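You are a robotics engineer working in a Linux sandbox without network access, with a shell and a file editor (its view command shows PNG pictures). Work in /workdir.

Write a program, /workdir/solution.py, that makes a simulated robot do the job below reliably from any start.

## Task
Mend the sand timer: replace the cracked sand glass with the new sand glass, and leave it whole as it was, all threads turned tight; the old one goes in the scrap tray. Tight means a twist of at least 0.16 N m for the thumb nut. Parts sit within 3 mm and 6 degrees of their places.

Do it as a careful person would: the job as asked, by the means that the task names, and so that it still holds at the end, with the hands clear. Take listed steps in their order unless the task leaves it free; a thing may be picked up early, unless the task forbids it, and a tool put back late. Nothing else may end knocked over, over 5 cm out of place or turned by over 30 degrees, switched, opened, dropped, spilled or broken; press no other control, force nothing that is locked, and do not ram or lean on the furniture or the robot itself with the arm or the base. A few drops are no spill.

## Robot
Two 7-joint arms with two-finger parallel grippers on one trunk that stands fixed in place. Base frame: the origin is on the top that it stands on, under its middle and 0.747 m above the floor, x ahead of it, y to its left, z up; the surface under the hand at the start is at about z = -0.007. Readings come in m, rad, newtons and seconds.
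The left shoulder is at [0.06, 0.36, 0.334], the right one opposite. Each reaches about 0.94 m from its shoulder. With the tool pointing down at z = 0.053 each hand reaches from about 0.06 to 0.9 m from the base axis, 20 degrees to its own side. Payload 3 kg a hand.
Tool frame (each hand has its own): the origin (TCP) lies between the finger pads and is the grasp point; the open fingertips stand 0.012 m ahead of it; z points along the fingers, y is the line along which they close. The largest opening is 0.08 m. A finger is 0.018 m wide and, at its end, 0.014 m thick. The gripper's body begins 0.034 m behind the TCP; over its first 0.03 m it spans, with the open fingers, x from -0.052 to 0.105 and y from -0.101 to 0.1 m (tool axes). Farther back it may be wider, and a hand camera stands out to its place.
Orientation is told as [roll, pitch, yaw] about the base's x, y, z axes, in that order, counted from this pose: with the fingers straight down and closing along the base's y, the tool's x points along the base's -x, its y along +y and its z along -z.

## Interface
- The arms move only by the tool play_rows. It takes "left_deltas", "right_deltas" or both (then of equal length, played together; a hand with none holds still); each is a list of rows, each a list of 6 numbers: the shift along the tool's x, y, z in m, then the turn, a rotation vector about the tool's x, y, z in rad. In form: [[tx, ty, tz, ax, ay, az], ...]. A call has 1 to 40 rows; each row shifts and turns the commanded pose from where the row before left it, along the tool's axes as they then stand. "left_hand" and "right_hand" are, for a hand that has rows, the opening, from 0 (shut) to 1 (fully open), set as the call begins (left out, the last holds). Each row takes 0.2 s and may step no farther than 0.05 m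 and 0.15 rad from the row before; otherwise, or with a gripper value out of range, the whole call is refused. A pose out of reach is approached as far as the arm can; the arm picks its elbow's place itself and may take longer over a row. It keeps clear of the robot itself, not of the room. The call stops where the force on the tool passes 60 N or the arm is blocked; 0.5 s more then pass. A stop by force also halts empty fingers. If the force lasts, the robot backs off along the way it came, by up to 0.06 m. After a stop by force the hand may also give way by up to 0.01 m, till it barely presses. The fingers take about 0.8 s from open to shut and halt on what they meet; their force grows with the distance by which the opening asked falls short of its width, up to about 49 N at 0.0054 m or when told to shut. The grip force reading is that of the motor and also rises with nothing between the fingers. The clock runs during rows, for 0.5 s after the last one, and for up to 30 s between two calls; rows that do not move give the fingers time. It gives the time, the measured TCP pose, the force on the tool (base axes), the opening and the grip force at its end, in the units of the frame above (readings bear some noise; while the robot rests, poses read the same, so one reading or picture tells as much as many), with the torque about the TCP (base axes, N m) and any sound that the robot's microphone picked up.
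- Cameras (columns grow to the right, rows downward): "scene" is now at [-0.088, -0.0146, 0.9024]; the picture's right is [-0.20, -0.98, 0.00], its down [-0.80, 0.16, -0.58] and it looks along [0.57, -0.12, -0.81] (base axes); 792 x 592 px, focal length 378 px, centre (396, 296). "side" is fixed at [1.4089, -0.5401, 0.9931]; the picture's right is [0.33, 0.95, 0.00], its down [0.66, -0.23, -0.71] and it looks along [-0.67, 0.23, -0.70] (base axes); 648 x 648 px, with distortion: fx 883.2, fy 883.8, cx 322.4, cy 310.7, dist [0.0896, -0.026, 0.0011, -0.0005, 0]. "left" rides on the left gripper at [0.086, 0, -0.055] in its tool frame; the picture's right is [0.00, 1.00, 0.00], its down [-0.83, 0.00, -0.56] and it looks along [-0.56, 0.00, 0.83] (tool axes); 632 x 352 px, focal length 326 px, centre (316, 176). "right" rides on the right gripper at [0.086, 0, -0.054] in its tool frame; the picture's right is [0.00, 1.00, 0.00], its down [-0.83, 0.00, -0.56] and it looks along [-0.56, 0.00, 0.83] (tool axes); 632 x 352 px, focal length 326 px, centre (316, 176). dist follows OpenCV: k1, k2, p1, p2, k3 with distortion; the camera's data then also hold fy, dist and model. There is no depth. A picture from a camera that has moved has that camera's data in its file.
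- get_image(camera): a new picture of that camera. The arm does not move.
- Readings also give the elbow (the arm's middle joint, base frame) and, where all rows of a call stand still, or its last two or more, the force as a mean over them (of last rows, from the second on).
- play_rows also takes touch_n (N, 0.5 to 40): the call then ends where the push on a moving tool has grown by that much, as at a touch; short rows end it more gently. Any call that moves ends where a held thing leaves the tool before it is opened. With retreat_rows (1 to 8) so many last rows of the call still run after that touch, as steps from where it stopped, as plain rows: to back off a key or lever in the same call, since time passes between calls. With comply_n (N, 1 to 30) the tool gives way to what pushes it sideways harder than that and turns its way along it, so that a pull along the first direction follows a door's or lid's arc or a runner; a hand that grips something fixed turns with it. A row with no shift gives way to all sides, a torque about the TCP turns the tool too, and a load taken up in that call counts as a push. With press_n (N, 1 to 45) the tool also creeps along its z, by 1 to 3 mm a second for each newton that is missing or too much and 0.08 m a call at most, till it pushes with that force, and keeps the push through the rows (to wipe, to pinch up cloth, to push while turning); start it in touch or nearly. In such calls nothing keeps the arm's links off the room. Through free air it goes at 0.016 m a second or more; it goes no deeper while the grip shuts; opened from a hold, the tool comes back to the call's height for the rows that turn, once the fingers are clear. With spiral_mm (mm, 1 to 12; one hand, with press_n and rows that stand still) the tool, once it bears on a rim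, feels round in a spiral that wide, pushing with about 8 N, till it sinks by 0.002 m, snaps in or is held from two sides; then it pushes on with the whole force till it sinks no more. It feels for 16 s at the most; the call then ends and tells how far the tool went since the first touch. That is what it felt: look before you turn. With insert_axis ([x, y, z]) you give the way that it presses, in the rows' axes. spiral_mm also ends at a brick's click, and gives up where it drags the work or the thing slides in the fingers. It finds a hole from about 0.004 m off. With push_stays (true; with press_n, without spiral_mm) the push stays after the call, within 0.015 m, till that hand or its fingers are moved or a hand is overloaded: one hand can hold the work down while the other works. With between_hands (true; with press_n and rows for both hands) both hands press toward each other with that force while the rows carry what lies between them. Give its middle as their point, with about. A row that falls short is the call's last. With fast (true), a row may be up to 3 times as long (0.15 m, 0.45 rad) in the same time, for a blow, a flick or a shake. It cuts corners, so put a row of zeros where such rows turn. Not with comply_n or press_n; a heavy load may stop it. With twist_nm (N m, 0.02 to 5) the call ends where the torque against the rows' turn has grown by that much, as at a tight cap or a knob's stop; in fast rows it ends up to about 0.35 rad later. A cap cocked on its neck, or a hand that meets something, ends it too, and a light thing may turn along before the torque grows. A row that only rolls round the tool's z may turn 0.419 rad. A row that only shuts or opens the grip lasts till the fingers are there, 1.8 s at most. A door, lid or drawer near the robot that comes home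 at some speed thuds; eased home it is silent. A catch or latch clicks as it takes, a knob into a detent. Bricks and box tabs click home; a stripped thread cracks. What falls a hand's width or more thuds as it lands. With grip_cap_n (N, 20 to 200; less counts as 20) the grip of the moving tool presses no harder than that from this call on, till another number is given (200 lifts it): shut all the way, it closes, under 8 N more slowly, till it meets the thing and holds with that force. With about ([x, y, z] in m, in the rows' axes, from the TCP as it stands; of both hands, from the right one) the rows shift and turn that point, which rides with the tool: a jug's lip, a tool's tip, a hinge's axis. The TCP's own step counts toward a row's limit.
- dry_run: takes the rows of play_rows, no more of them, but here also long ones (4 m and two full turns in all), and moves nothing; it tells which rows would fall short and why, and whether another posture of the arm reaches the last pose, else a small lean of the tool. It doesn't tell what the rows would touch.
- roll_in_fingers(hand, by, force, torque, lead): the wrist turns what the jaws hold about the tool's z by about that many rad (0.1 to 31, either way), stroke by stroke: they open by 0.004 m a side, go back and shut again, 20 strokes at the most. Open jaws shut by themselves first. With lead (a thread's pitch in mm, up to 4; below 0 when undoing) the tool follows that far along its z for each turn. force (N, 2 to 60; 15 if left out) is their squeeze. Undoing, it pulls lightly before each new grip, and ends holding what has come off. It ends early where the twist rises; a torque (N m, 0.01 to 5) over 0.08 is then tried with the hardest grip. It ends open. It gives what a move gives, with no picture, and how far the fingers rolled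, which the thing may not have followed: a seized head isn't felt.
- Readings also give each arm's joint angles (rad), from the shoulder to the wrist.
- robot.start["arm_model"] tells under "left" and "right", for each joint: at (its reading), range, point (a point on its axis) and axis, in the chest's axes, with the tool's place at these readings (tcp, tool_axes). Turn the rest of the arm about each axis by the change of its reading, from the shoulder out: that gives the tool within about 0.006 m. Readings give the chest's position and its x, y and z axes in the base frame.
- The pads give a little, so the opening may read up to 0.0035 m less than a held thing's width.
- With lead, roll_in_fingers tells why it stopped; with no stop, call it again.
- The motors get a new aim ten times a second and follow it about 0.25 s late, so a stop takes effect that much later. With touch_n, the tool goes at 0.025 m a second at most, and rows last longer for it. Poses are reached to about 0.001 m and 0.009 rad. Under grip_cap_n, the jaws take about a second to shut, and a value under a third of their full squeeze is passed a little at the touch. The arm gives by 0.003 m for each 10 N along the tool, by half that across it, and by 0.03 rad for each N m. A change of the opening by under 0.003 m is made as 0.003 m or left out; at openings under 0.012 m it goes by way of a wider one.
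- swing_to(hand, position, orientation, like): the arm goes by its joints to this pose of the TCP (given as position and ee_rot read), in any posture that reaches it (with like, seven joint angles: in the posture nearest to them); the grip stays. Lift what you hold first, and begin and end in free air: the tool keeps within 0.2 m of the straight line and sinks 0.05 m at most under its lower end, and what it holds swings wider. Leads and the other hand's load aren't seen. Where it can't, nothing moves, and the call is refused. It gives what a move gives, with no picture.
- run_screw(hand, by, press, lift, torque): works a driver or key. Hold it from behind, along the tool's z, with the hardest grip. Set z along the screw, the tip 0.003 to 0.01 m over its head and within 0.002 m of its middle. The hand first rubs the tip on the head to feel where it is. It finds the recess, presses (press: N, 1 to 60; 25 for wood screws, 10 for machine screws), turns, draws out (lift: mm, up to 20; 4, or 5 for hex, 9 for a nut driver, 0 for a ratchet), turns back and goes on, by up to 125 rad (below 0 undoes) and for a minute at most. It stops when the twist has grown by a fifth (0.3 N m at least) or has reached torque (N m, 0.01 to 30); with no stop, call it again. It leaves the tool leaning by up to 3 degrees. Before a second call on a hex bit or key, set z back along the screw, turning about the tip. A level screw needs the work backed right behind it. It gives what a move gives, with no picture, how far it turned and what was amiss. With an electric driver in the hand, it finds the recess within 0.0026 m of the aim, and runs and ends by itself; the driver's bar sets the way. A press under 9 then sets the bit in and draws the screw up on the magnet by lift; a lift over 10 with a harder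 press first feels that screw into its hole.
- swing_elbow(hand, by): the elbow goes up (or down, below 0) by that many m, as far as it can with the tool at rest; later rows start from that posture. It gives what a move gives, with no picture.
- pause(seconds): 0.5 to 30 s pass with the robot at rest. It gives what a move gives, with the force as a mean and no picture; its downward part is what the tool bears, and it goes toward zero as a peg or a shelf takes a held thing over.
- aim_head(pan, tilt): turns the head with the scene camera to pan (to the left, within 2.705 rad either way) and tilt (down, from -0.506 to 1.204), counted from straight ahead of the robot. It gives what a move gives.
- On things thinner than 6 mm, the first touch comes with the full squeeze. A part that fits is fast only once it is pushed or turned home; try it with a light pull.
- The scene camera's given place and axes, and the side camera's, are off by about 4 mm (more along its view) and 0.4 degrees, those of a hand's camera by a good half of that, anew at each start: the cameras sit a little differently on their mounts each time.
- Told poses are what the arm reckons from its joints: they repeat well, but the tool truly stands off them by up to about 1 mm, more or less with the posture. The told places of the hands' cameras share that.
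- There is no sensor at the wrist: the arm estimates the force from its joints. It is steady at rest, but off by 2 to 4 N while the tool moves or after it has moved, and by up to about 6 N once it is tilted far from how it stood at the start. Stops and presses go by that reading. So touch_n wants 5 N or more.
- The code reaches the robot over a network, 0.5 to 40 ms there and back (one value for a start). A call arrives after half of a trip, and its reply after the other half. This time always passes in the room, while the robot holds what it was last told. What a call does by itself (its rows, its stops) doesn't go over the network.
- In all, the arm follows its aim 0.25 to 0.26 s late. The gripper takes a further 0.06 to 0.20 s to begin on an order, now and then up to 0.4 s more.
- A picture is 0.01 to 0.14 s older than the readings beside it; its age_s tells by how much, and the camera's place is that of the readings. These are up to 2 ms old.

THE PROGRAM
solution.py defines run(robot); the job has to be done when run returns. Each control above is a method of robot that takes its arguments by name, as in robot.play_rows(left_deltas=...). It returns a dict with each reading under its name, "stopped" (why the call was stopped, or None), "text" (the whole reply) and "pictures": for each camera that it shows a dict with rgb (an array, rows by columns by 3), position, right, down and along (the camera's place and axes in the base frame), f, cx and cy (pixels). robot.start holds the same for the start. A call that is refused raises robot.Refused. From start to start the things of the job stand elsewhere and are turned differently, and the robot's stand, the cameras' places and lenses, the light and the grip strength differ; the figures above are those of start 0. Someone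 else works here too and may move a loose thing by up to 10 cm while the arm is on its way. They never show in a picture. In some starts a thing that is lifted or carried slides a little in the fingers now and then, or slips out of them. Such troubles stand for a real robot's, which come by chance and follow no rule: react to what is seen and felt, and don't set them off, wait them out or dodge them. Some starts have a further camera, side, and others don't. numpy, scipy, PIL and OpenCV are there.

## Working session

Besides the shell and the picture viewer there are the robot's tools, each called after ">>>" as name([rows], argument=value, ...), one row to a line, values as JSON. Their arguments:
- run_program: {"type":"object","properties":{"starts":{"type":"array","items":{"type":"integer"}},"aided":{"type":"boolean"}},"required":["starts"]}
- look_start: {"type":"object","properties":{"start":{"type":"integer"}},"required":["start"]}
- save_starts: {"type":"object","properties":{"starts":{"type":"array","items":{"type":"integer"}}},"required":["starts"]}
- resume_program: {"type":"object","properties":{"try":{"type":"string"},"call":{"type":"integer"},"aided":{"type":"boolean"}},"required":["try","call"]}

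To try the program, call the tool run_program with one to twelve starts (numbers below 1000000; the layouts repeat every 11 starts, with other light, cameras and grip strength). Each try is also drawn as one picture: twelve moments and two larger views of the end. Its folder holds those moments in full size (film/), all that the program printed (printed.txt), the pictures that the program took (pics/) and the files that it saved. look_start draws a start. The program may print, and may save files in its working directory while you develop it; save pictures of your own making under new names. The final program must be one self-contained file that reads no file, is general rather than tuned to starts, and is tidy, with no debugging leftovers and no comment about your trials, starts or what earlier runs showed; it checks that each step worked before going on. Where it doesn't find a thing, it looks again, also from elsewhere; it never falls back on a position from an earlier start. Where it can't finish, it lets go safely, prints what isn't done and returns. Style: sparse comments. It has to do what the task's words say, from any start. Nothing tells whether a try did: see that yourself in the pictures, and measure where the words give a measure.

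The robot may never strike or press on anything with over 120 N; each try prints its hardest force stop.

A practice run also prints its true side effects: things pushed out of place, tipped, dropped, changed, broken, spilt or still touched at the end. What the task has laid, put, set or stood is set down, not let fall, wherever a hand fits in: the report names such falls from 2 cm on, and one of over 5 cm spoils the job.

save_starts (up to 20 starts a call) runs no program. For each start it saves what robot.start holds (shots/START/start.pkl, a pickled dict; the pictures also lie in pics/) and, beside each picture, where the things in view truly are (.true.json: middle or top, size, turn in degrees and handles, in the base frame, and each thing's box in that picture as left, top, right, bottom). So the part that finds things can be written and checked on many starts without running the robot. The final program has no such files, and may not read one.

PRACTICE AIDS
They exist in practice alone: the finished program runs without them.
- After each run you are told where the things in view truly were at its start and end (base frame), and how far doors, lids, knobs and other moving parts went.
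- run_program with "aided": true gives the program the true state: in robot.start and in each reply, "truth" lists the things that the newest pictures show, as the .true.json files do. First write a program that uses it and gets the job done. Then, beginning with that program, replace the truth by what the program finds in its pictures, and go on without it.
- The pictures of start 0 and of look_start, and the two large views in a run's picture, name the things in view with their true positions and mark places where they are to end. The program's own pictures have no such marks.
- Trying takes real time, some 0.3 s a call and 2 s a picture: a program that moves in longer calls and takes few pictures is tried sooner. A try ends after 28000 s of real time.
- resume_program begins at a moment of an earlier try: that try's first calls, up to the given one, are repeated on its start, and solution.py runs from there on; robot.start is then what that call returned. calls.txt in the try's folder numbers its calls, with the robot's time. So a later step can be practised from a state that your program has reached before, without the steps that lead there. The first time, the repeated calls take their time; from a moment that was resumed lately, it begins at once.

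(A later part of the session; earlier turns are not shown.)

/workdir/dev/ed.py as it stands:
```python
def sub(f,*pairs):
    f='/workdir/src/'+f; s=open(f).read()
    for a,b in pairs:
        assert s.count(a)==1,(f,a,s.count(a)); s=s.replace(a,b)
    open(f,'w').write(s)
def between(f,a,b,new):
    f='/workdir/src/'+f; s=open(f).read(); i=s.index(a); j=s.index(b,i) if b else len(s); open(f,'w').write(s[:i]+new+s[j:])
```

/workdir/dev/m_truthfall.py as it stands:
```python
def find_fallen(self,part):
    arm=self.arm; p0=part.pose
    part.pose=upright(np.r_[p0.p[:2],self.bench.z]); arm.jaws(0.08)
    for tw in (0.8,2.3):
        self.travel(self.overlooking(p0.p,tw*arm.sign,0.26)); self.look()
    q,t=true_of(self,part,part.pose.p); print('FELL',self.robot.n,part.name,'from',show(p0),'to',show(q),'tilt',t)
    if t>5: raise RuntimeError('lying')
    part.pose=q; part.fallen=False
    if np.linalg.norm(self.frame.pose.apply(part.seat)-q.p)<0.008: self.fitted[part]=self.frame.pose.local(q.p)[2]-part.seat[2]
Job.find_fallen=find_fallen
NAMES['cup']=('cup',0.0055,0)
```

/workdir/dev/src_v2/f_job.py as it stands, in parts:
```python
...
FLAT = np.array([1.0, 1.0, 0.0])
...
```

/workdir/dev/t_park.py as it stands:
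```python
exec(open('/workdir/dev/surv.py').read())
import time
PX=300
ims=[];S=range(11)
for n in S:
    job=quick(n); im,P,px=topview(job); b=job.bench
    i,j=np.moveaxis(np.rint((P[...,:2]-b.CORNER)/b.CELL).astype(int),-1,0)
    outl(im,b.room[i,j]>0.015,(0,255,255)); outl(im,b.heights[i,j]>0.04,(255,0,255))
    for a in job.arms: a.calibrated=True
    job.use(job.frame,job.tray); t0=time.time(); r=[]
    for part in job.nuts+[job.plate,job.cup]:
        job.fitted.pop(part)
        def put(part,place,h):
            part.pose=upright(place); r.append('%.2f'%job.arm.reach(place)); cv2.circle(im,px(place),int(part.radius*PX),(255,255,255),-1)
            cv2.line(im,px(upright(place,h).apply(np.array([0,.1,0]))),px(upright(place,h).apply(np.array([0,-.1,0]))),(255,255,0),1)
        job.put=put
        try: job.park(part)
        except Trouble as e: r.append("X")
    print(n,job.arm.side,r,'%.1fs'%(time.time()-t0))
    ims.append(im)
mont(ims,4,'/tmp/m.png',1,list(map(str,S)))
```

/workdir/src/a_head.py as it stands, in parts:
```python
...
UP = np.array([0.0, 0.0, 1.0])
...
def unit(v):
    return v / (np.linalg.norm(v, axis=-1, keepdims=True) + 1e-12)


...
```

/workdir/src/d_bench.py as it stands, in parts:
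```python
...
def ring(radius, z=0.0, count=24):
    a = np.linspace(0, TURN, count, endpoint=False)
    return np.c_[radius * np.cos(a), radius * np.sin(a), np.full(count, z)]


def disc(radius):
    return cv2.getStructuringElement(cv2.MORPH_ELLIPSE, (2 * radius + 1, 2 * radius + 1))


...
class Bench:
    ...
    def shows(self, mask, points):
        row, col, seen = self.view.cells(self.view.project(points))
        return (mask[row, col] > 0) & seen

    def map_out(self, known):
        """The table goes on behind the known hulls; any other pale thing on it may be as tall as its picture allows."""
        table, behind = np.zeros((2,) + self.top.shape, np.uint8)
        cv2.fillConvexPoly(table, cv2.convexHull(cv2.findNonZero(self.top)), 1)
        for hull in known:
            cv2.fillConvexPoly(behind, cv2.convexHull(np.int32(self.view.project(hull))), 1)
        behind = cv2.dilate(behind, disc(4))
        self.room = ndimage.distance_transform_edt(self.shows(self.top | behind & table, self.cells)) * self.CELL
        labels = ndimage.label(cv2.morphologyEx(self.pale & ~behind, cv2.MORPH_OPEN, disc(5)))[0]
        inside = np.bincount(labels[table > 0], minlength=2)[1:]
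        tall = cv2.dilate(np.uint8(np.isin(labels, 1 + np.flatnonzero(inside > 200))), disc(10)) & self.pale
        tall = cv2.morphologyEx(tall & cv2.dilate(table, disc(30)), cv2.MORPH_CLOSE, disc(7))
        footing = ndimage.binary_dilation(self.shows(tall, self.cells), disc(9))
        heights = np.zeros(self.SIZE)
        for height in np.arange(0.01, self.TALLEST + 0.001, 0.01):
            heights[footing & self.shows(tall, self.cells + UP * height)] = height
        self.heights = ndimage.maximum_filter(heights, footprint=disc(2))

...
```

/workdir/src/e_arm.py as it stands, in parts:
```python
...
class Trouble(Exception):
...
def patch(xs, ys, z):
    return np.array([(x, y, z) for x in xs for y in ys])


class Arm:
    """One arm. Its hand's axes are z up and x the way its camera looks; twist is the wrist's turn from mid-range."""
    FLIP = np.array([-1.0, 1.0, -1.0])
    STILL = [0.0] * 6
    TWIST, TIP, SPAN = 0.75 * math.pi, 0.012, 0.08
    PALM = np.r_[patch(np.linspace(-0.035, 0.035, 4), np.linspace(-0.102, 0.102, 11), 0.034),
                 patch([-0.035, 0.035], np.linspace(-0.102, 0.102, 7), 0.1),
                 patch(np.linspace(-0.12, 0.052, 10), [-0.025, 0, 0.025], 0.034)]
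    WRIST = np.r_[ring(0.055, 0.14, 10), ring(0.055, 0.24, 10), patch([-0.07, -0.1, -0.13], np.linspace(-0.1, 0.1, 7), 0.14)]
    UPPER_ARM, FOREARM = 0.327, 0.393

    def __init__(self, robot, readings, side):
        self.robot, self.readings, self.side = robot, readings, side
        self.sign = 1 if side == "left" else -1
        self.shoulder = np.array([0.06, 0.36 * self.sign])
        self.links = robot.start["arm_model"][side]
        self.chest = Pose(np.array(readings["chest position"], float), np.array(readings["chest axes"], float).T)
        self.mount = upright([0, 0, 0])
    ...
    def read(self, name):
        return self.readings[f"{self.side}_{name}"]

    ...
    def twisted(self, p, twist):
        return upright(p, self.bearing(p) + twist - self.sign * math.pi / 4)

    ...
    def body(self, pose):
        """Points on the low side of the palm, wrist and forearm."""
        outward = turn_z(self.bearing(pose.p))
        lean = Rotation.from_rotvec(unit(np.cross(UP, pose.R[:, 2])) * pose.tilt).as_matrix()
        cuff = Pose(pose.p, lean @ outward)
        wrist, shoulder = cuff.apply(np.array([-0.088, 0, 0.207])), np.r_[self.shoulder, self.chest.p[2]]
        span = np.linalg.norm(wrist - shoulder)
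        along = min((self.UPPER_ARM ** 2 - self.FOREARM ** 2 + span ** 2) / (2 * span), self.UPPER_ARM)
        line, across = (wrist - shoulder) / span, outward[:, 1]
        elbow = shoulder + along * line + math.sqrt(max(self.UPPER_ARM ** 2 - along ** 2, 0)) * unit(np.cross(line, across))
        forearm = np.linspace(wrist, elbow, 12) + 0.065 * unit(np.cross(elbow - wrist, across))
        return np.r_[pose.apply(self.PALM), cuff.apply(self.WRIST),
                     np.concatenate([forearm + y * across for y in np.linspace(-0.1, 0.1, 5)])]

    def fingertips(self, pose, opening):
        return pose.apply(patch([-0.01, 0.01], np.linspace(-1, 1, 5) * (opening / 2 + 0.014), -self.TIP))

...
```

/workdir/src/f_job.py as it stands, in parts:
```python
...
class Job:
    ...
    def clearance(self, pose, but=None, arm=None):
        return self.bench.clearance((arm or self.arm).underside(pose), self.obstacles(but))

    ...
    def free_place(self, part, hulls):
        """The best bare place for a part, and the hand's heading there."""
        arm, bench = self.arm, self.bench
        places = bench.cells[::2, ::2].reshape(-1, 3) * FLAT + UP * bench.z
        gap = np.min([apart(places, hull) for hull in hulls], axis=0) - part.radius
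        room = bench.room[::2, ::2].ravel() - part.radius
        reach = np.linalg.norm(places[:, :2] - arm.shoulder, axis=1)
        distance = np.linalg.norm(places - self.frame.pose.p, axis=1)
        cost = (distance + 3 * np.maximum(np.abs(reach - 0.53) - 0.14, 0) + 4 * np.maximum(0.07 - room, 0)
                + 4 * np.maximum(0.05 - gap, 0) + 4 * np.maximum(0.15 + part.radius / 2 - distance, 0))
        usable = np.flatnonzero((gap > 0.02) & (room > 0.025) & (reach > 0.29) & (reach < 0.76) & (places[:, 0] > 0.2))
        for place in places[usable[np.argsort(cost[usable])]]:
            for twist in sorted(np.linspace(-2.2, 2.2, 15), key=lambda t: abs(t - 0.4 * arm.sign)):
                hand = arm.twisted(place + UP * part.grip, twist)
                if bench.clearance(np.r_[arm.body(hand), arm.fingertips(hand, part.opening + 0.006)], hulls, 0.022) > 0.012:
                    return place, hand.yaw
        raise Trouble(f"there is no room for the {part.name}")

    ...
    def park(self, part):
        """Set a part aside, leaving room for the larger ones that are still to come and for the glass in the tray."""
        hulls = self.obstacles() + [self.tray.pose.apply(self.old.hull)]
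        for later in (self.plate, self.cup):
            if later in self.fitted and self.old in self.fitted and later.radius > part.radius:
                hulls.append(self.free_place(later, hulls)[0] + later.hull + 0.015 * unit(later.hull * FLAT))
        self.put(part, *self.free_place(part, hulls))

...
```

View /tmp/m.png

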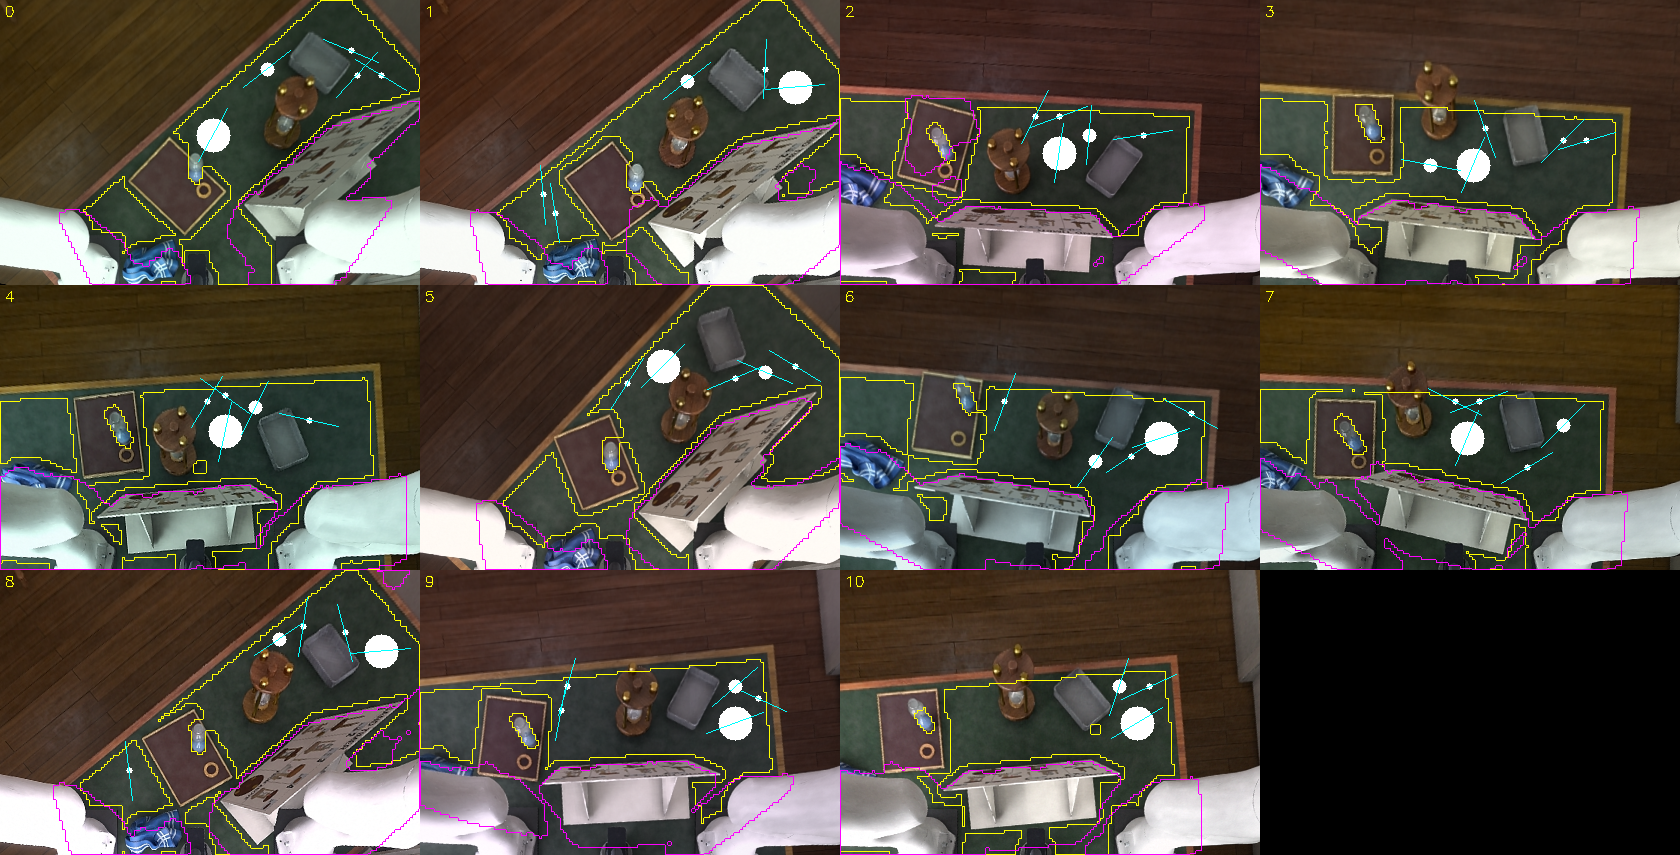

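```bash
cd /workdir && python - <<'E'
exec(open('dev/ed.py').read())
sub('e_arm.py',('''    WRIST = np.r_[ring(0.055, 0.14, 10), ring(0.055, 0.24, 10), patch([-0.07, -0.1, -0.13], np.linspace(-0.1, 0.1, 7), 0.14)]
''','''    WRIST = np.r_[ring(0.05, 0.11, 10), ring(0.055, 0.24, 10), patch([-0.065, -0.11], np.linspace(-0.1, 0.1, 7), 0.152)]
'''),("+ 0.065 * unit","+ 0.058 * unit"))
between('f_job.py',"        cost = (distance","        raise Trouble(f\"there is no room",'''        cost = (distance + 3 * np.maximum(np.abs(reach - 0.53) - 0.15, 0) + 4 * np.maximum(0.06 - room, 0)
                + 3 * np.maximum(0.04 - gap, 0) + 4 * np.maximum(0.14 + part.radius / 2 - distance, 0))
        usable = np.flatnonzero((gap > 0.015) & (room > 0.015) & (reach > 0.29) & (reach < 0.76) & (places[:, 0] > 0.2))
        twists = sorted(np.linspace(-2.2, 2.2, 15), key=lambda twist: abs(twist - 0.4 * arm.sign))
        for _, k, pad in sorted((cost[k] - 12 * pad, k, pad) for k in usable for pad in (0.028, 0.016, 0.008)):
            for twist in twists:
                hand = arm.twisted(places[k] + UP * part.grip, twist)
                if bench.clearance(np.r_[arm.body(hand), arm.fingertips(hand, part.opening + 0.006)], hulls, pad) > 0.01:
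                    return places[k], hand.yaw
''')
sub('f_job.py',("later.hull + 0.015 * unit(later.hull * FLAT))","ring(max(later.radius, 0.043), later.height))"))
E
python dev/t_park.py
```

```text
0 right ['0.67', '0.66', '0.61', '0.52', '0.67'] 6.6s
1 right ['0.67', '0.50', '0.57', '0.60', '0.58'] 8.3s
2 right ['0.48', '0.48', '0.55', '0.46', '0.56'] 3.3s
3 right ['0.55', '0.50', '0.44', '0.46', '0.59'] 0.8s
4 right ['0.52', '0.52', '0.50', '0.46', '0.57'] 2.5s
5 right ['0.65', '0.66', '0.68', '0.66', '0.59'] 5.9s
6 right ['0.34', '0.30', '0.46', '0.38', '0.68'] 7.3s
7 right ['0.62', '0.40', '0.44', '0.50', '0.54'] 1.0s
8 right ['0.48', '0.72', '0.57', '0.66', '0.66'] 9.4s
9 right ['0.52', '0.49', '0.69', '0.38', '0.69'] 7.3s
10 right ['0.51', '0.50', '0.47', '0.38', '0.47'] 6.8s
```

View /tmp/m.png

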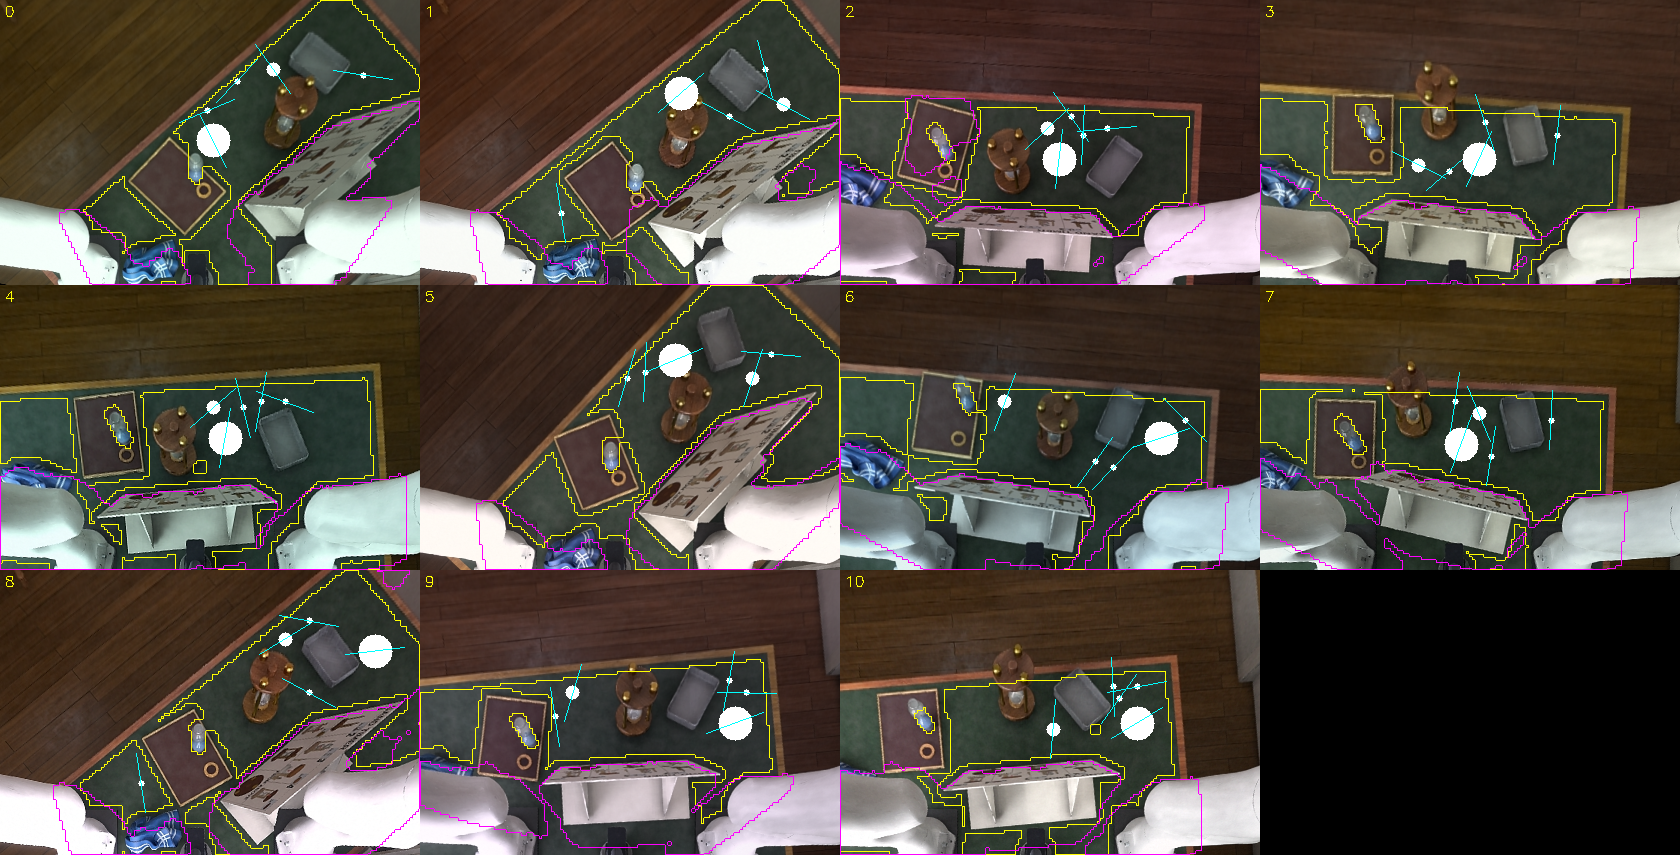

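```bash
cd /workdir && python - <<'E'
exec(open('dev/ed.py').read())
sub('d_bench.py',("        self.room = ndimage.distance_transform_edt(self.shows(self.top | behind & table, self.cells)) * self.CELL\n","        bare = cv2.morphologyEx(self.top | behind & table, cv2.MORPH_CLOSE, disc(3))\n        self.room = ndimage.distance_transform_edt(self.shows(bare, self.cells)) * self.CELL\n"))
E
sed -i 's/for tw in (0.8,2.3)/for tw in (-0.8,0.8,2.3)/; s/,0.26))/,0.28))/' dev/m_truthfall.py; ./mk.sh dev/tail.py dev/m_truthfall.py; python -m pyflakes solution.py 2>&1 | head
```

```text
1445 solution.py
python3.13: No module named pyflakes
```

>>> run_program(starts=[11,12,2,3,15,5,17,7,19,20,21], aided=true)

```text
start 11: the program ran to its end; ended at 1435 s after 1031 calls; force stops 0; side effects: none; picture: runs/024_start11/film.png
truly, at the start (base frame, m): timer frame middle [0.501, -0.275, 0.078], turned 107.0 degrees; new sand glass middle [0.351, 0.007, 0.059], turned 42.0 degrees; top plate middle [0.501, -0.275, 0.157], turned 107.0 degrees; thumb nut middle [0.458, -0.288, 0.164], turned 107.0 degrees; thumb nut middle [0.534, -0.306, 0.164], turned 107.0 degrees; thumb nut middle [0.511, -0.232, 0.164], turned 107.0 degrees; cracked sand glass middle [0.501, -0.275, 0.081], turned 107.0 degrees; scrap tray top [0.726, -0.397, -0.003], turned 141.0 degrees; timer leaflet middle [0.331, -0.377, 0.126], turned 131.0 degrees
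truly, at the end (base frame, m): timer frame middle [0.501, -0.275, 0.078], turned 101.0 degrees; new sand glass middle [0.502, -0.275, 0.081], turned 32.0 degrees; top plate middle [0.501, -0.275, 0.157], turned 102.0 degrees; thumb nut middle [0.457, -0.284, 0.164], turned -75.0 degrees; thumb nut middle [0.531, -0.309, 0.164], turned -88.0 degrees; thumb nut middle [0.516, -0.233, 0.164], turned -17.0 degrees; cracked sand glass middle [0.728, -0.398, 0.055], turned 44.0 degrees; scrap tray top [0.726, -0.397, -0.003], turned 141.0 degrees
done 1031 calls 1434.7 s

start 12: the program ran to its end; ended at 286 s after 196 calls; force stops 6, the hardest at 87 N; side effects: none; picture: runs/024_start12/film.png
truly, at the start (base frame, m): timer frame middle [0.441, -0.2, 0.083], turned 115.0 degrees; new sand glass middle [0.322, -0.063, 0.064], turned 76.0 degrees; top plate middle [0.441, -0.2, 0.161], turned 115.0 degrees; thumb nut middle [0.401, -0.219, 0.168], turned 115.0 degrees; thumb nut middle [0.478, -0.225, 0.168], turned 115.0 degrees; thumb nut middle [0.445, -0.155, 0.168], turned 115.0 degrees; cracked sand glass middle [0.441, -0.2, 0.086], turned 115.0 degrees; scrap tray top [0.67, -0.399, 0.002], turned 137.0 degrees; scrap tray middle [0.67, -0.399, 0.013], turned 137.0 degrees; spares board middle [0.309, 0.012, 0.005], turned 127.0 degrees
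truly, at the end (base frame, m): timer frame middle [0.443, -0.198, 0.083], turned 114.0 degrees; new sand glass middle [0.322, -0.063, 0.064], turned 76.0 degrees; top plate middle [0.443, -0.198, 0.161], turned 114.0 degrees; thumb nut middle [0.402, -0.216, 0.168], turned 114.0 degrees; thumb nut middle [0.479, -0.224, 0.168], turned 114.0 degrees; thumb nut middle [0.542, -0.232, 0.008], turned 126.0 degrees; cracked sand glass middle [0.444, -0.198, 0.086], turned 113.0 degrees; scrap tray top [0.67, -0.399, 0.002], turned 137.0 degrees; scrap tray middle [0.67, -0.399, 0.013], turned 137.0 degrees; timer leaflet middle [0.267, -0.332, 0.13], turned 129.0 degrees; spares board middle [0.309, 0.012, 0.005], turned 127.0 degrees
Mishap: the thumb nut 1 slipped out of the fingers
FELL 140 thumb nut 1 from [558.3,-227.2,177.1]y139.5t0.2 to [542.0,-232.0,-2.0]y126.0 tilt 0
Mishap: the right arm was stopped: stopped in row 3 (right hand): the force on the tool passed its limit at 60 N (the readings are from after the stop); the commanded pose is now the measured one
Mishap: the right arm was stopped: stopped in row 4 (right hand): the force on the tool passed its limit at 83 N (the readings are from after the stop); the commanded pose is now the measured one
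Mishap: the right arm was stopped: stopped in row 4 (right hand): the force on the tool passed its limit at 86 N (the readings are from after the stop); the commanded pose is now the measured one
Mishap: the right arm was stopped: stopped in row 4 (right hand): the force on the tool passed its limit at 87 N (the readings are from after the stop); the commanded pose is now the measured one
Mishap: the right arm was stopped: stopped in row 4 (right hand): the force on the tool passed its limit at 79 N (the readings are from after the stop); the commanded pose is now the measured one
Mishap: the right arm was stopped: stopped in row 4 (right hand): the force on the tool passed its limit at 82 N (the readings are from after the stop); the commanded pose is now the measured one
FAILED 196 286.2 Trouble('the right arm was stopped: stopped in row 4 (right hand): the force on the tool passed its limit at 82 N (the readings are from after the stop); the commanded pose is now the measured one') ~~~~~~~~~~^^^^^^^^^^^^

start 2: the program ran to its end; ended at 1516 s after 1063 calls; force stops 0; side effects: none; picture: runs/024_start2/film.png
truly, at the start (base frame, m): timer frame middle [0.363, 0.07, 0.081], turned 110.0 degrees; new sand glass middle [0.436, 0.281, 0.062], turned -157.0 degrees; top plate middle [0.363, 0.07, 0.159], turned 110.0 degrees; thumb nut middle [0.321, 0.055, 0.166], turned 110.0 degrees; thumb nut middle [0.398, 0.041, 0.166], turned 110.0 degrees; thumb nut middle [0.371, 0.114, 0.166], turned 110.0 degrees; cracked sand glass middle [0.363, 0.07, 0.084], turned 110.0 degrees; scrap tray top [0.39, -0.261, 0.0], turned 54.0 degrees; scrap tray middle [0.39, -0.261, 0.011], turned 54.0 degrees; spares board middle [0.472, 0.321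, 0.003], turned 75.0 degrees
truly, at the end (base frame, m): timer frame middle [0.364, 0.071, 0.081], turned 108.0 degrees; new sand glass middle [0.365, 0.072, 0.084], turned -170.0 degrees; cork cup middle [0.365, 0.072, 0.14], turned 131.0 degrees; top plate middle [0.364, 0.071, 0.159], turned 110.0 degrees; thumb nut middle [0.322, 0.057, 0.166], turned -32.0 degrees; thumb nut middle [0.398, 0.041, 0.166], turned 51.0 degrees; thumb nut middle [0.373, 0.115, 0.166], turned -87.0 degrees; cracked sand glass middle [0.39, -0.261, 0.058], turned 75.0 degrees; scrap tray top [0.39, -0.261, 0.0], turned 54.0 degrees; polishing cloth middle [0.35, 0.616, 0.023], its own corners [[0.365, 0.6, -0.003], [0.334, 0.709, 0.004], [0.324, 0.558, 0.048], [0.322, 0.499, -0.003]], 19% lying open
done 1063 calls 1516.0 s

start 3: the program ran to its end; ended at 656 s after 481 calls; force stops 0; side effects: timer cracked was dropped, not set down; picture: runs/024_start3/film.png
truly, at the start (base frame, m): timer frame middle [0.544, 0.058, 0.081], turned 61.0 degrees; new sand glass middle [0.501, 0.269, 0.062], turned -107.0 degrees; top plate middle [0.544, 0.058, 0.16], turned 61.0 degrees; thumb nut middle [0.504, 0.079, 0.167], turned 61.0 degrees; thumb nut middle [0.545, 0.013, 0.167], turned 61.0 degrees; thumb nut middle [0.582, 0.081, 0.167], turned 61.0 degrees; cracked sand glass middle [0.544, 0.058, 0.084], turned 61.0 degrees; scrap tray top [0.497, -0.222, 0.0], turned 103.0 degrees; scrap tray middle [0.497, -0.222, 0.011], turned 103.0 degrees; spares board middle [0.509, 0.312, 0.003], turned 89.0 degrees
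truly, at the end (base frame, m): timer frame middle [0.556, 0.069, 0.081], turned 65.0 degrees; new sand glass middle [0.501, 0.269, 0.062], turned -107.0 degrees; cork cup middle [0.38, -0.12, 0.002], turned 76.0 degrees; top plate middle [0.401, 0.0, 0.009], turned 85.0 degrees; thumb nut middle [0.46, -0.119, 0.006], turned 4.0 degrees; thumb nut middle [0.421, 0.12, 0.006], turned 62.0 degrees; thumb nut middle [0.54, -0.099, 0.006], turned 161.0 degrees; cracked sand glass middle [0.527, 0.158, 0.034], turned -19.0 degrees; scrap tray top [0.497, -0.222, 0.0], turned 103.0 degrees; spares board middle [0.509, 0.312, 0.003], turned 89.0 degrees; scrap tray middle [0.497, -0.222, 0.011], turned 103.0 degrees; timer leaflet middle [0.173, 0.021, 0.129], turned 83.0 degrees; polishing cloth middle [0.352, 0.603, 0.023], its own corners [[0.367, 0.587, -0.003], [0.336, 0.697, 0.004], [0.325, 0.545, 0.049], [0.323, 0.487, -0.003]], 19% lying open
Mishap: the cracked glass slipped out of the fingers
FELL 481 cracked glass from [554.6,68.9,189.7]y34.8t0.2 to [527.0,158.0,-24.0]y-19.0 tilt 115
FAILED 481 655.5 RuntimeError('lying') File "solution.py", line 1441, in find_fallen

start 15: the program ran to its end; ended at 1818 s after 1393 calls; force stops 0; side effects: none; picture: runs/024_start15/film.png
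truly, at the start (base frame, m): timer frame middle [0.36, 0.054, 0.083], turned 123.0 degrees; new sand glass middle [0.42, 0.228, 0.064], turned 56.0 degrees; top plate middle [0.36, 0.054, 0.161], turned 123.0 degrees; thumb nut middle [0.322, 0.03, 0.168], turned 123.0 degrees; thumb nut middle [0.4, 0.034, 0.168], turned 123.0 degrees; thumb nut middle [0.357, 0.099, 0.168], turned 123.0 degrees; cracked sand glass middle [0.36, 0.054, 0.086], turned 123.0 degrees; scrap tray top [0.413, -0.284, 0.002], turned 112.0 degrees; spares board middle [0.439, 0.283, 0.005], turned 97.0 degrees; scrap tray middle [0.413, -0.284, 0.013], turned 112.0 degrees
truly, at the end (base frame, m): timer frame middle [0.36, 0.055, 0.083], turned 123.0 degrees; new sand glass middle [0.361, 0.056, 0.086], turned -62.0 degrees; top plate middle [0.36, 0.055, 0.161], turned 124.0 degrees; thumb nut middle [0.322, 0.031, 0.168], turned -49.0 degrees; thumb nut middle [0.4, 0.034, 0.168], turned -66.0 degrees; thumb nut middle [0.358, 0.1, 0.168], turned -80.0 degrees; cracked sand glass middle [0.414, -0.284, 0.06], turned 61.0 degrees; scrap tray top [0.413, -0.284, 0.002], turned 112.0 degrees
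Mishap: thumb nut 2 doesn't come loose
Mishap: thumb nut 2 doesn't come loose
Mishap: thumb nut 3 doesn't come loose
Mishap: thumb nut 3 doesn't come loose
Mishap: thumb nut 3 doesn't come loose
Mishap: thumb nut 3 doesn't come loose
Mishap: thumb nut 3 doesn't come loose
done 1393 calls 1817.6 s

start 5: the program ran to its end; ended at 574 s after 423 calls; force stops 0; side effects: none; picture: runs/024_start5/film.png
truly, at the start (base frame, m): timer frame middle [0.472, -0.207, 0.081], turned 170.0 degrees; new sand glass middle [0.343, 0.012, 0.061], turned 110.0 degrees; top plate middle [0.472, -0.207, 0.159], turned 170.0 degrees; thumb nut middle [0.465, -0.252, 0.166], turned 170.0 degrees; thumb nut middle [0.514, -0.191, 0.166], turned 170.0 degrees; thumb nut middle [0.437, -0.178, 0.166], turned 170.0 degrees; cracked sand glass middle [0.472, -0.207, 0.083], turned 170.0 degrees; scrap tray top [0.754, -0.347, -0.001], turned 108.0 degrees; timer leaflet middle [0.278, -0.292, 0.128], turned 137.0 degrees; spares board middle [0.354, 0.063, 0.002], turned 112.0 degrees
truly, at the end (base frame, m): 
Mishap: the top plate slipped out of the fingers
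FAILED 423 573.5 TypeError('cannot unpack non-iterable NoneType object') File "solution.py", line 1440, in find_fallen

start 17: the program ran to its end; ended at 994 s after 888 calls; force stops 0; side effects: none; picture: runs/024_start17/film.png
truly, at the start (base frame, m): timer frame middle [0.425, -0.062, 0.077], turned 112.0 degrees; new sand glass middle [0.54, 0.219, 0.058], turned 4.0 degrees; top plate middle [0.425, -0.062, 0.155], turned 112.0 degrees; thumb nut middle [0.383, -0.079, 0.162], turned 112.0 degrees; thumb nut middle [0.46, -0.089, 0.162], turned 112.0 degrees; thumb nut middle [0.431, -0.017, 0.162], turned 112.0 degrees; cracked sand glass middle [0.425, -0.062, 0.08], turned 112.0 degrees; scrap tray top [0.502, -0.276, -0.004], turned 67.0 degrees; scrap tray middle [0.502, -0.276, 0.007], turned 67.0 degrees; spares board middle [0.516, 0.294, -0.001], turned 82.0 degrees
truly, at the end (base frame, m): timer frame middle [0.438, 0.03, 0.077], turned -113.0 degrees; new sand glass middle [0.54, 0.219, 0.058], turned 4.0 degrees; top plate middle [0.438, 0.03, 0.155], turned -113.0 degrees; thumb nut middle [0.54, -0.159, 0.002], turned -39.0 degrees; thumb nut middle [0.433, 0.074, 0.162], turned -113.0 degrees; thumb nut middle [0.44, -0.38, 0.002], turned 43.0 degrees; cracked sand glass middle [0.439, 0.031, 0.08], turned -114.0 degrees; scrap tray top [0.502, -0.276, -0.004], turned 67.0 degrees; timer leaflet middle [0.192, 0.068, 0.125], turned 81.0 degrees; spares board middle [0.516, 0.294, -0.001], turned 82.0 degrees; scrap tray middle [0.502, -0.276, 0.007], turned 67.0 degrees; polishing cloth middle [0.359, 0.565, 0.019], its own corners [[0.374, 0.549, -0.007], [0.343, 0.658, 0.0], [0.332, 0.507, 0.044],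 [0.33, 0.448, -0.007]], 19% lying open
Mishap: thumb nut 2 doesn't come loose
Mishap: thumb nut 2 doesn't come loose
Mishap: thumb nut 2 doesn't come loose
Mishap: thumb nut 2 doesn't come loose
Mishap: thumb nut 2 doesn't come loose
Mishap: thumb nut 2 doesn't come loose
Mishap: thumb nut 3 doesn't come loose
Mishap: thumb nut 3 doesn't come loose
Mishap: thumb nut 3 doesn't come loose
Mishap: thumb nut 3 doesn't come loose
Mishap: thumb nut 3 doesn't come loose
Mishap: thumb nut 3 doesn't come loose
Mishap: thumb nut 3 doesn't come loose
FAILED 888 993.9 Trouble("thumb nut 3 doesn't come loose") ~^^^^^^^^^^^^^^^

start 7: the program ran to its end; ended at 1501 s after 1080 calls; force stops 0; side effects: none; picture: runs/024_start7/film.png
truly, at the start (base frame, m): timer frame middle [0.499, 0.13, 0.081], turned 133.0 degrees; new sand glass middle [0.411, 0.318, 0.061], turned -158.0 degrees; top plate middle [0.498, 0.13, 0.159], turned 133.0 degrees; thumb nut middle [0.466, 0.099, 0.166], turned 133.0 degrees; thumb nut middle [0.542, 0.117, 0.166], turned 133.0 degrees; thumb nut middle [0.488, 0.174, 0.166], turned 133.0 degrees; cracked sand glass middle [0.499, 0.13, 0.083], turned 133.0 degrees; scrap tray top [0.49, -0.223, -0.001], turned 104.0 degrees; spares board middle [0.439, 0.363, 0.002], turned 88.0 degrees; scrap tray middle [0.49, -0.223, 0.01], turned 104.0 degrees
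truly, at the end (base frame, m): timer frame middle [0.498, 0.131, 0.081], turned 133.0 degrees; new sand glass middle [0.499, 0.13, 0.083], turned -142.0 degrees; top plate middle [0.498, 0.131, 0.159], turned 134.0 degrees; thumb nut middle [0.465, 0.1, 0.166], turned -49.0 degrees; thumb nut middle [0.541, 0.118, 0.166], turned -47.0 degrees; thumb nut middle [0.488, 0.174, 0.166], turned -51.0 degrees; cracked sand glass middle [0.491, -0.227, 0.057], turned 74.0 degrees; scrap tray top [0.49, -0.223, -0.001], turned 104.0 degrees; polishing cloth middle [0.337, 0.627, 0.023], its own corners [[0.352, 0.612, -0.004], [0.319, 0.721, 0.004], [0.312, 0.569, 0.048], [0.311, 0.51, -0.004]], 19% lying open
Mishap: the thumb nut 1 can't be set down
done 1080 calls 1500.8 s

start 19: the program ran to its end; ended at 1458 s after 1090 calls; force stops 0; side effects: none; picture: runs/024_start19/film.png
truly, at the start (base frame, m): timer frame middle [0.498, -0.215, 0.075], turned 59.0 degrees; new sand glass middle [0.362, -0.012, 0.056], turned -26.0 degrees; top plate middle [0.498, -0.215, 0.154], turned 59.0 degrees; thumb nut middle [0.459, -0.192, 0.161], turned 59.0 degrees; thumb nut middle [0.497, -0.26, 0.161], turned 59.0 degrees; thumb nut middle [0.537, -0.193, 0.161], turned 59.0 degrees; cracked sand glass middle [0.498, -0.215, 0.078], turned 59.0 degrees; scrap tray top [0.661, -0.448, -0.006], turned 126.0 degrees; timer leaflet middle [0.249, -0.305, 0.123], turned 130.0 degrees
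truly, at the end (base frame, m): timer frame middle [0.497, -0.214, 0.075], turned 58.0 degrees; new sand glass middle [0.498, -0.214, 0.078], turned -73.0 degrees; top plate middle [0.497, -0.214, 0.153], turned -63.0 degrees; thumb nut middle [0.459, -0.191, 0.16], turned -107.0 degrees; thumb nut middle [0.496, -0.259, 0.16], turned -112.0 degrees; thumb nut middle [0.537, -0.193, 0.16], turned -81.0 degrees; cracked sand glass middle [0.66, -0.447, 0.052], turned 45.0 degrees; scrap tray top [0.661, -0.448, -0.006], turned 126.0 degrees
done 1090 calls 1458.5 s

start 20: the program ran to its end; ended at 1602 s after 1208 calls; force stops 0; side effects: none; picture: runs/024_start20/film.png
truly, at the start (base frame, m): timer frame middle [0.448, -0.053, 0.076], turned 48.0 degrees; new sand glass middle [0.372, 0.283, 0.057], turned 81.0 degrees; top plate middle [0.448, -0.053, 0.154], turned 48.0 degrees; thumb nut middle [0.415, -0.023, 0.161], turned 48.0 degrees; thumb nut middle [0.439, -0.097, 0.161], turned 48.0 degrees; thumb nut middle [0.491, -0.039, 0.161], turned 48.0 degrees; cracked sand glass middle [0.448, -0.053, 0.079], turned 48.0 degrees; scrap tray top [0.516, -0.245, -0.005], turned 63.0 degrees; scrap tray middle [0.516, -0.245, 0.006], turned 63.0 degrees; timer leaflet middle [0.211, -0.028, 0.123], turned 93.0 degrees
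truly, at the end (base frame, m): timer frame middle [0.448, -0.054, 0.076], turned 48.0 degrees; new sand glass middle [0.449, -0.054, 0.079], turned 13.0 degrees; top plate middle [0.448, -0.054, 0.154], turned 47.0 degrees; thumb nut middle [0.414, -0.024, 0.161], turned -159.0 degrees; thumb nut middle [0.438, -0.098, 0.161], turned 153.0 degrees; thumb nut middle [0.491, -0.04, 0.161], turned -111.0 degrees; cracked sand glass middle [0.516, -0.245, 0.053], turned 60.0 degrees; scrap tray top [0.516, -0.245, -0.005], turned 63.0 degrees
Mishap: thumb nut 2 doesn't come loose
Mishap: thumb nut 2 doesn't come loose
Mishap: thumb nut 2 doesn't come loose
done 1208 calls 1602.1 s

start 21: the program ran to its end; ended at 1490 s after 1067 calls; force stops 0; side effects: none; picture: runs/024_start21/film.png
truly, at the start (base frame, m): timer frame middle [0.503, 0.062, 0.079], turned 133.0 degrees; new sand glass middle [0.433, 0.357, 0.06], turned 76.0 degrees; top plate middle [0.503, 0.062, 0.157], turned 133.0 degrees; thumb nut middle [0.47, 0.031, 0.164], turned 133.0 degrees; thumb nut middle [0.546, 0.049, 0.164], turned 133.0 degrees; thumb nut middle [0.493, 0.106, 0.164], turned 133.0 degrees; cracked sand glass middle [0.503, 0.062, 0.082], turned 133.0 degrees; scrap tray top [0.514, -0.151, -0.002], turned 130.0 degrees; scrap tray middle [0.514, -0.151, 0.009], turned 130.0 degrees; spares board middle [0.418, 0.416, 0.001], turned 95.0 degrees; timer leaflet middle [0.207, 0.016, 0.127], turned 95.0 degrees
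truly, at the end (base frame, m): timer frame middle [0.502, 0.063, 0.079], turned 56.0 degrees; new sand glass middle [0.501, 0.062, 0.082], turned -6.0 degrees; cork cup middle [0.501, 0.063, 0.139], turned -12.0 degrees; top plate middle [0.502, 0.063, 0.157], turned 54.0 degrees; thumb nut middle [0.465, 0.088, 0.164], turned 11.0 degrees; thumb nut middle [0.499, 0.018, 0.165], turned -85.0 degrees; thumb nut middle [0.543, 0.082, 0.165], turned -9.0 degrees; cracked sand glass middle [0.521, -0.155, 0.056], turned 75.0 degrees; scrap tray top [0.514, -0.151, -0.002], turned 130.0 degrees; scrap tray middle [0.514, -0.151, 0.009], turned 130.0 degrees; timer leaflet middle [0.207, 0.016, 0.127], turned 95.0 degrees; spares board middle [0.418, 0.416, 0.001], turned 95.0 degrees
Mishap: the new glass slipped out of the fingers
FELL 509 new glass from [434.0,357.3,26.4]y0.0 to [433.0,357.0,2.0]y74.0 tilt 0
Mishap: thumb nut 3 isn't seen on its stud
Mishap: thumb nut 3 isn't seen on its stud
Mishap: thumb nut 3 isn't seen on its stud
Mishap: thumb nut 3 isn't seen on its stud
Mishap: thumb nut 3 isn't seen on its stud
Mishap: thumb nut 3 isn't seen on its stud
Mishap: thumb nut 3 isn't seen on its stud
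FAILED 1067 1490.3 Trouble("thumb nut 3 isn't seen on its stud") ~^^^^^^^^^^^^^^^
```

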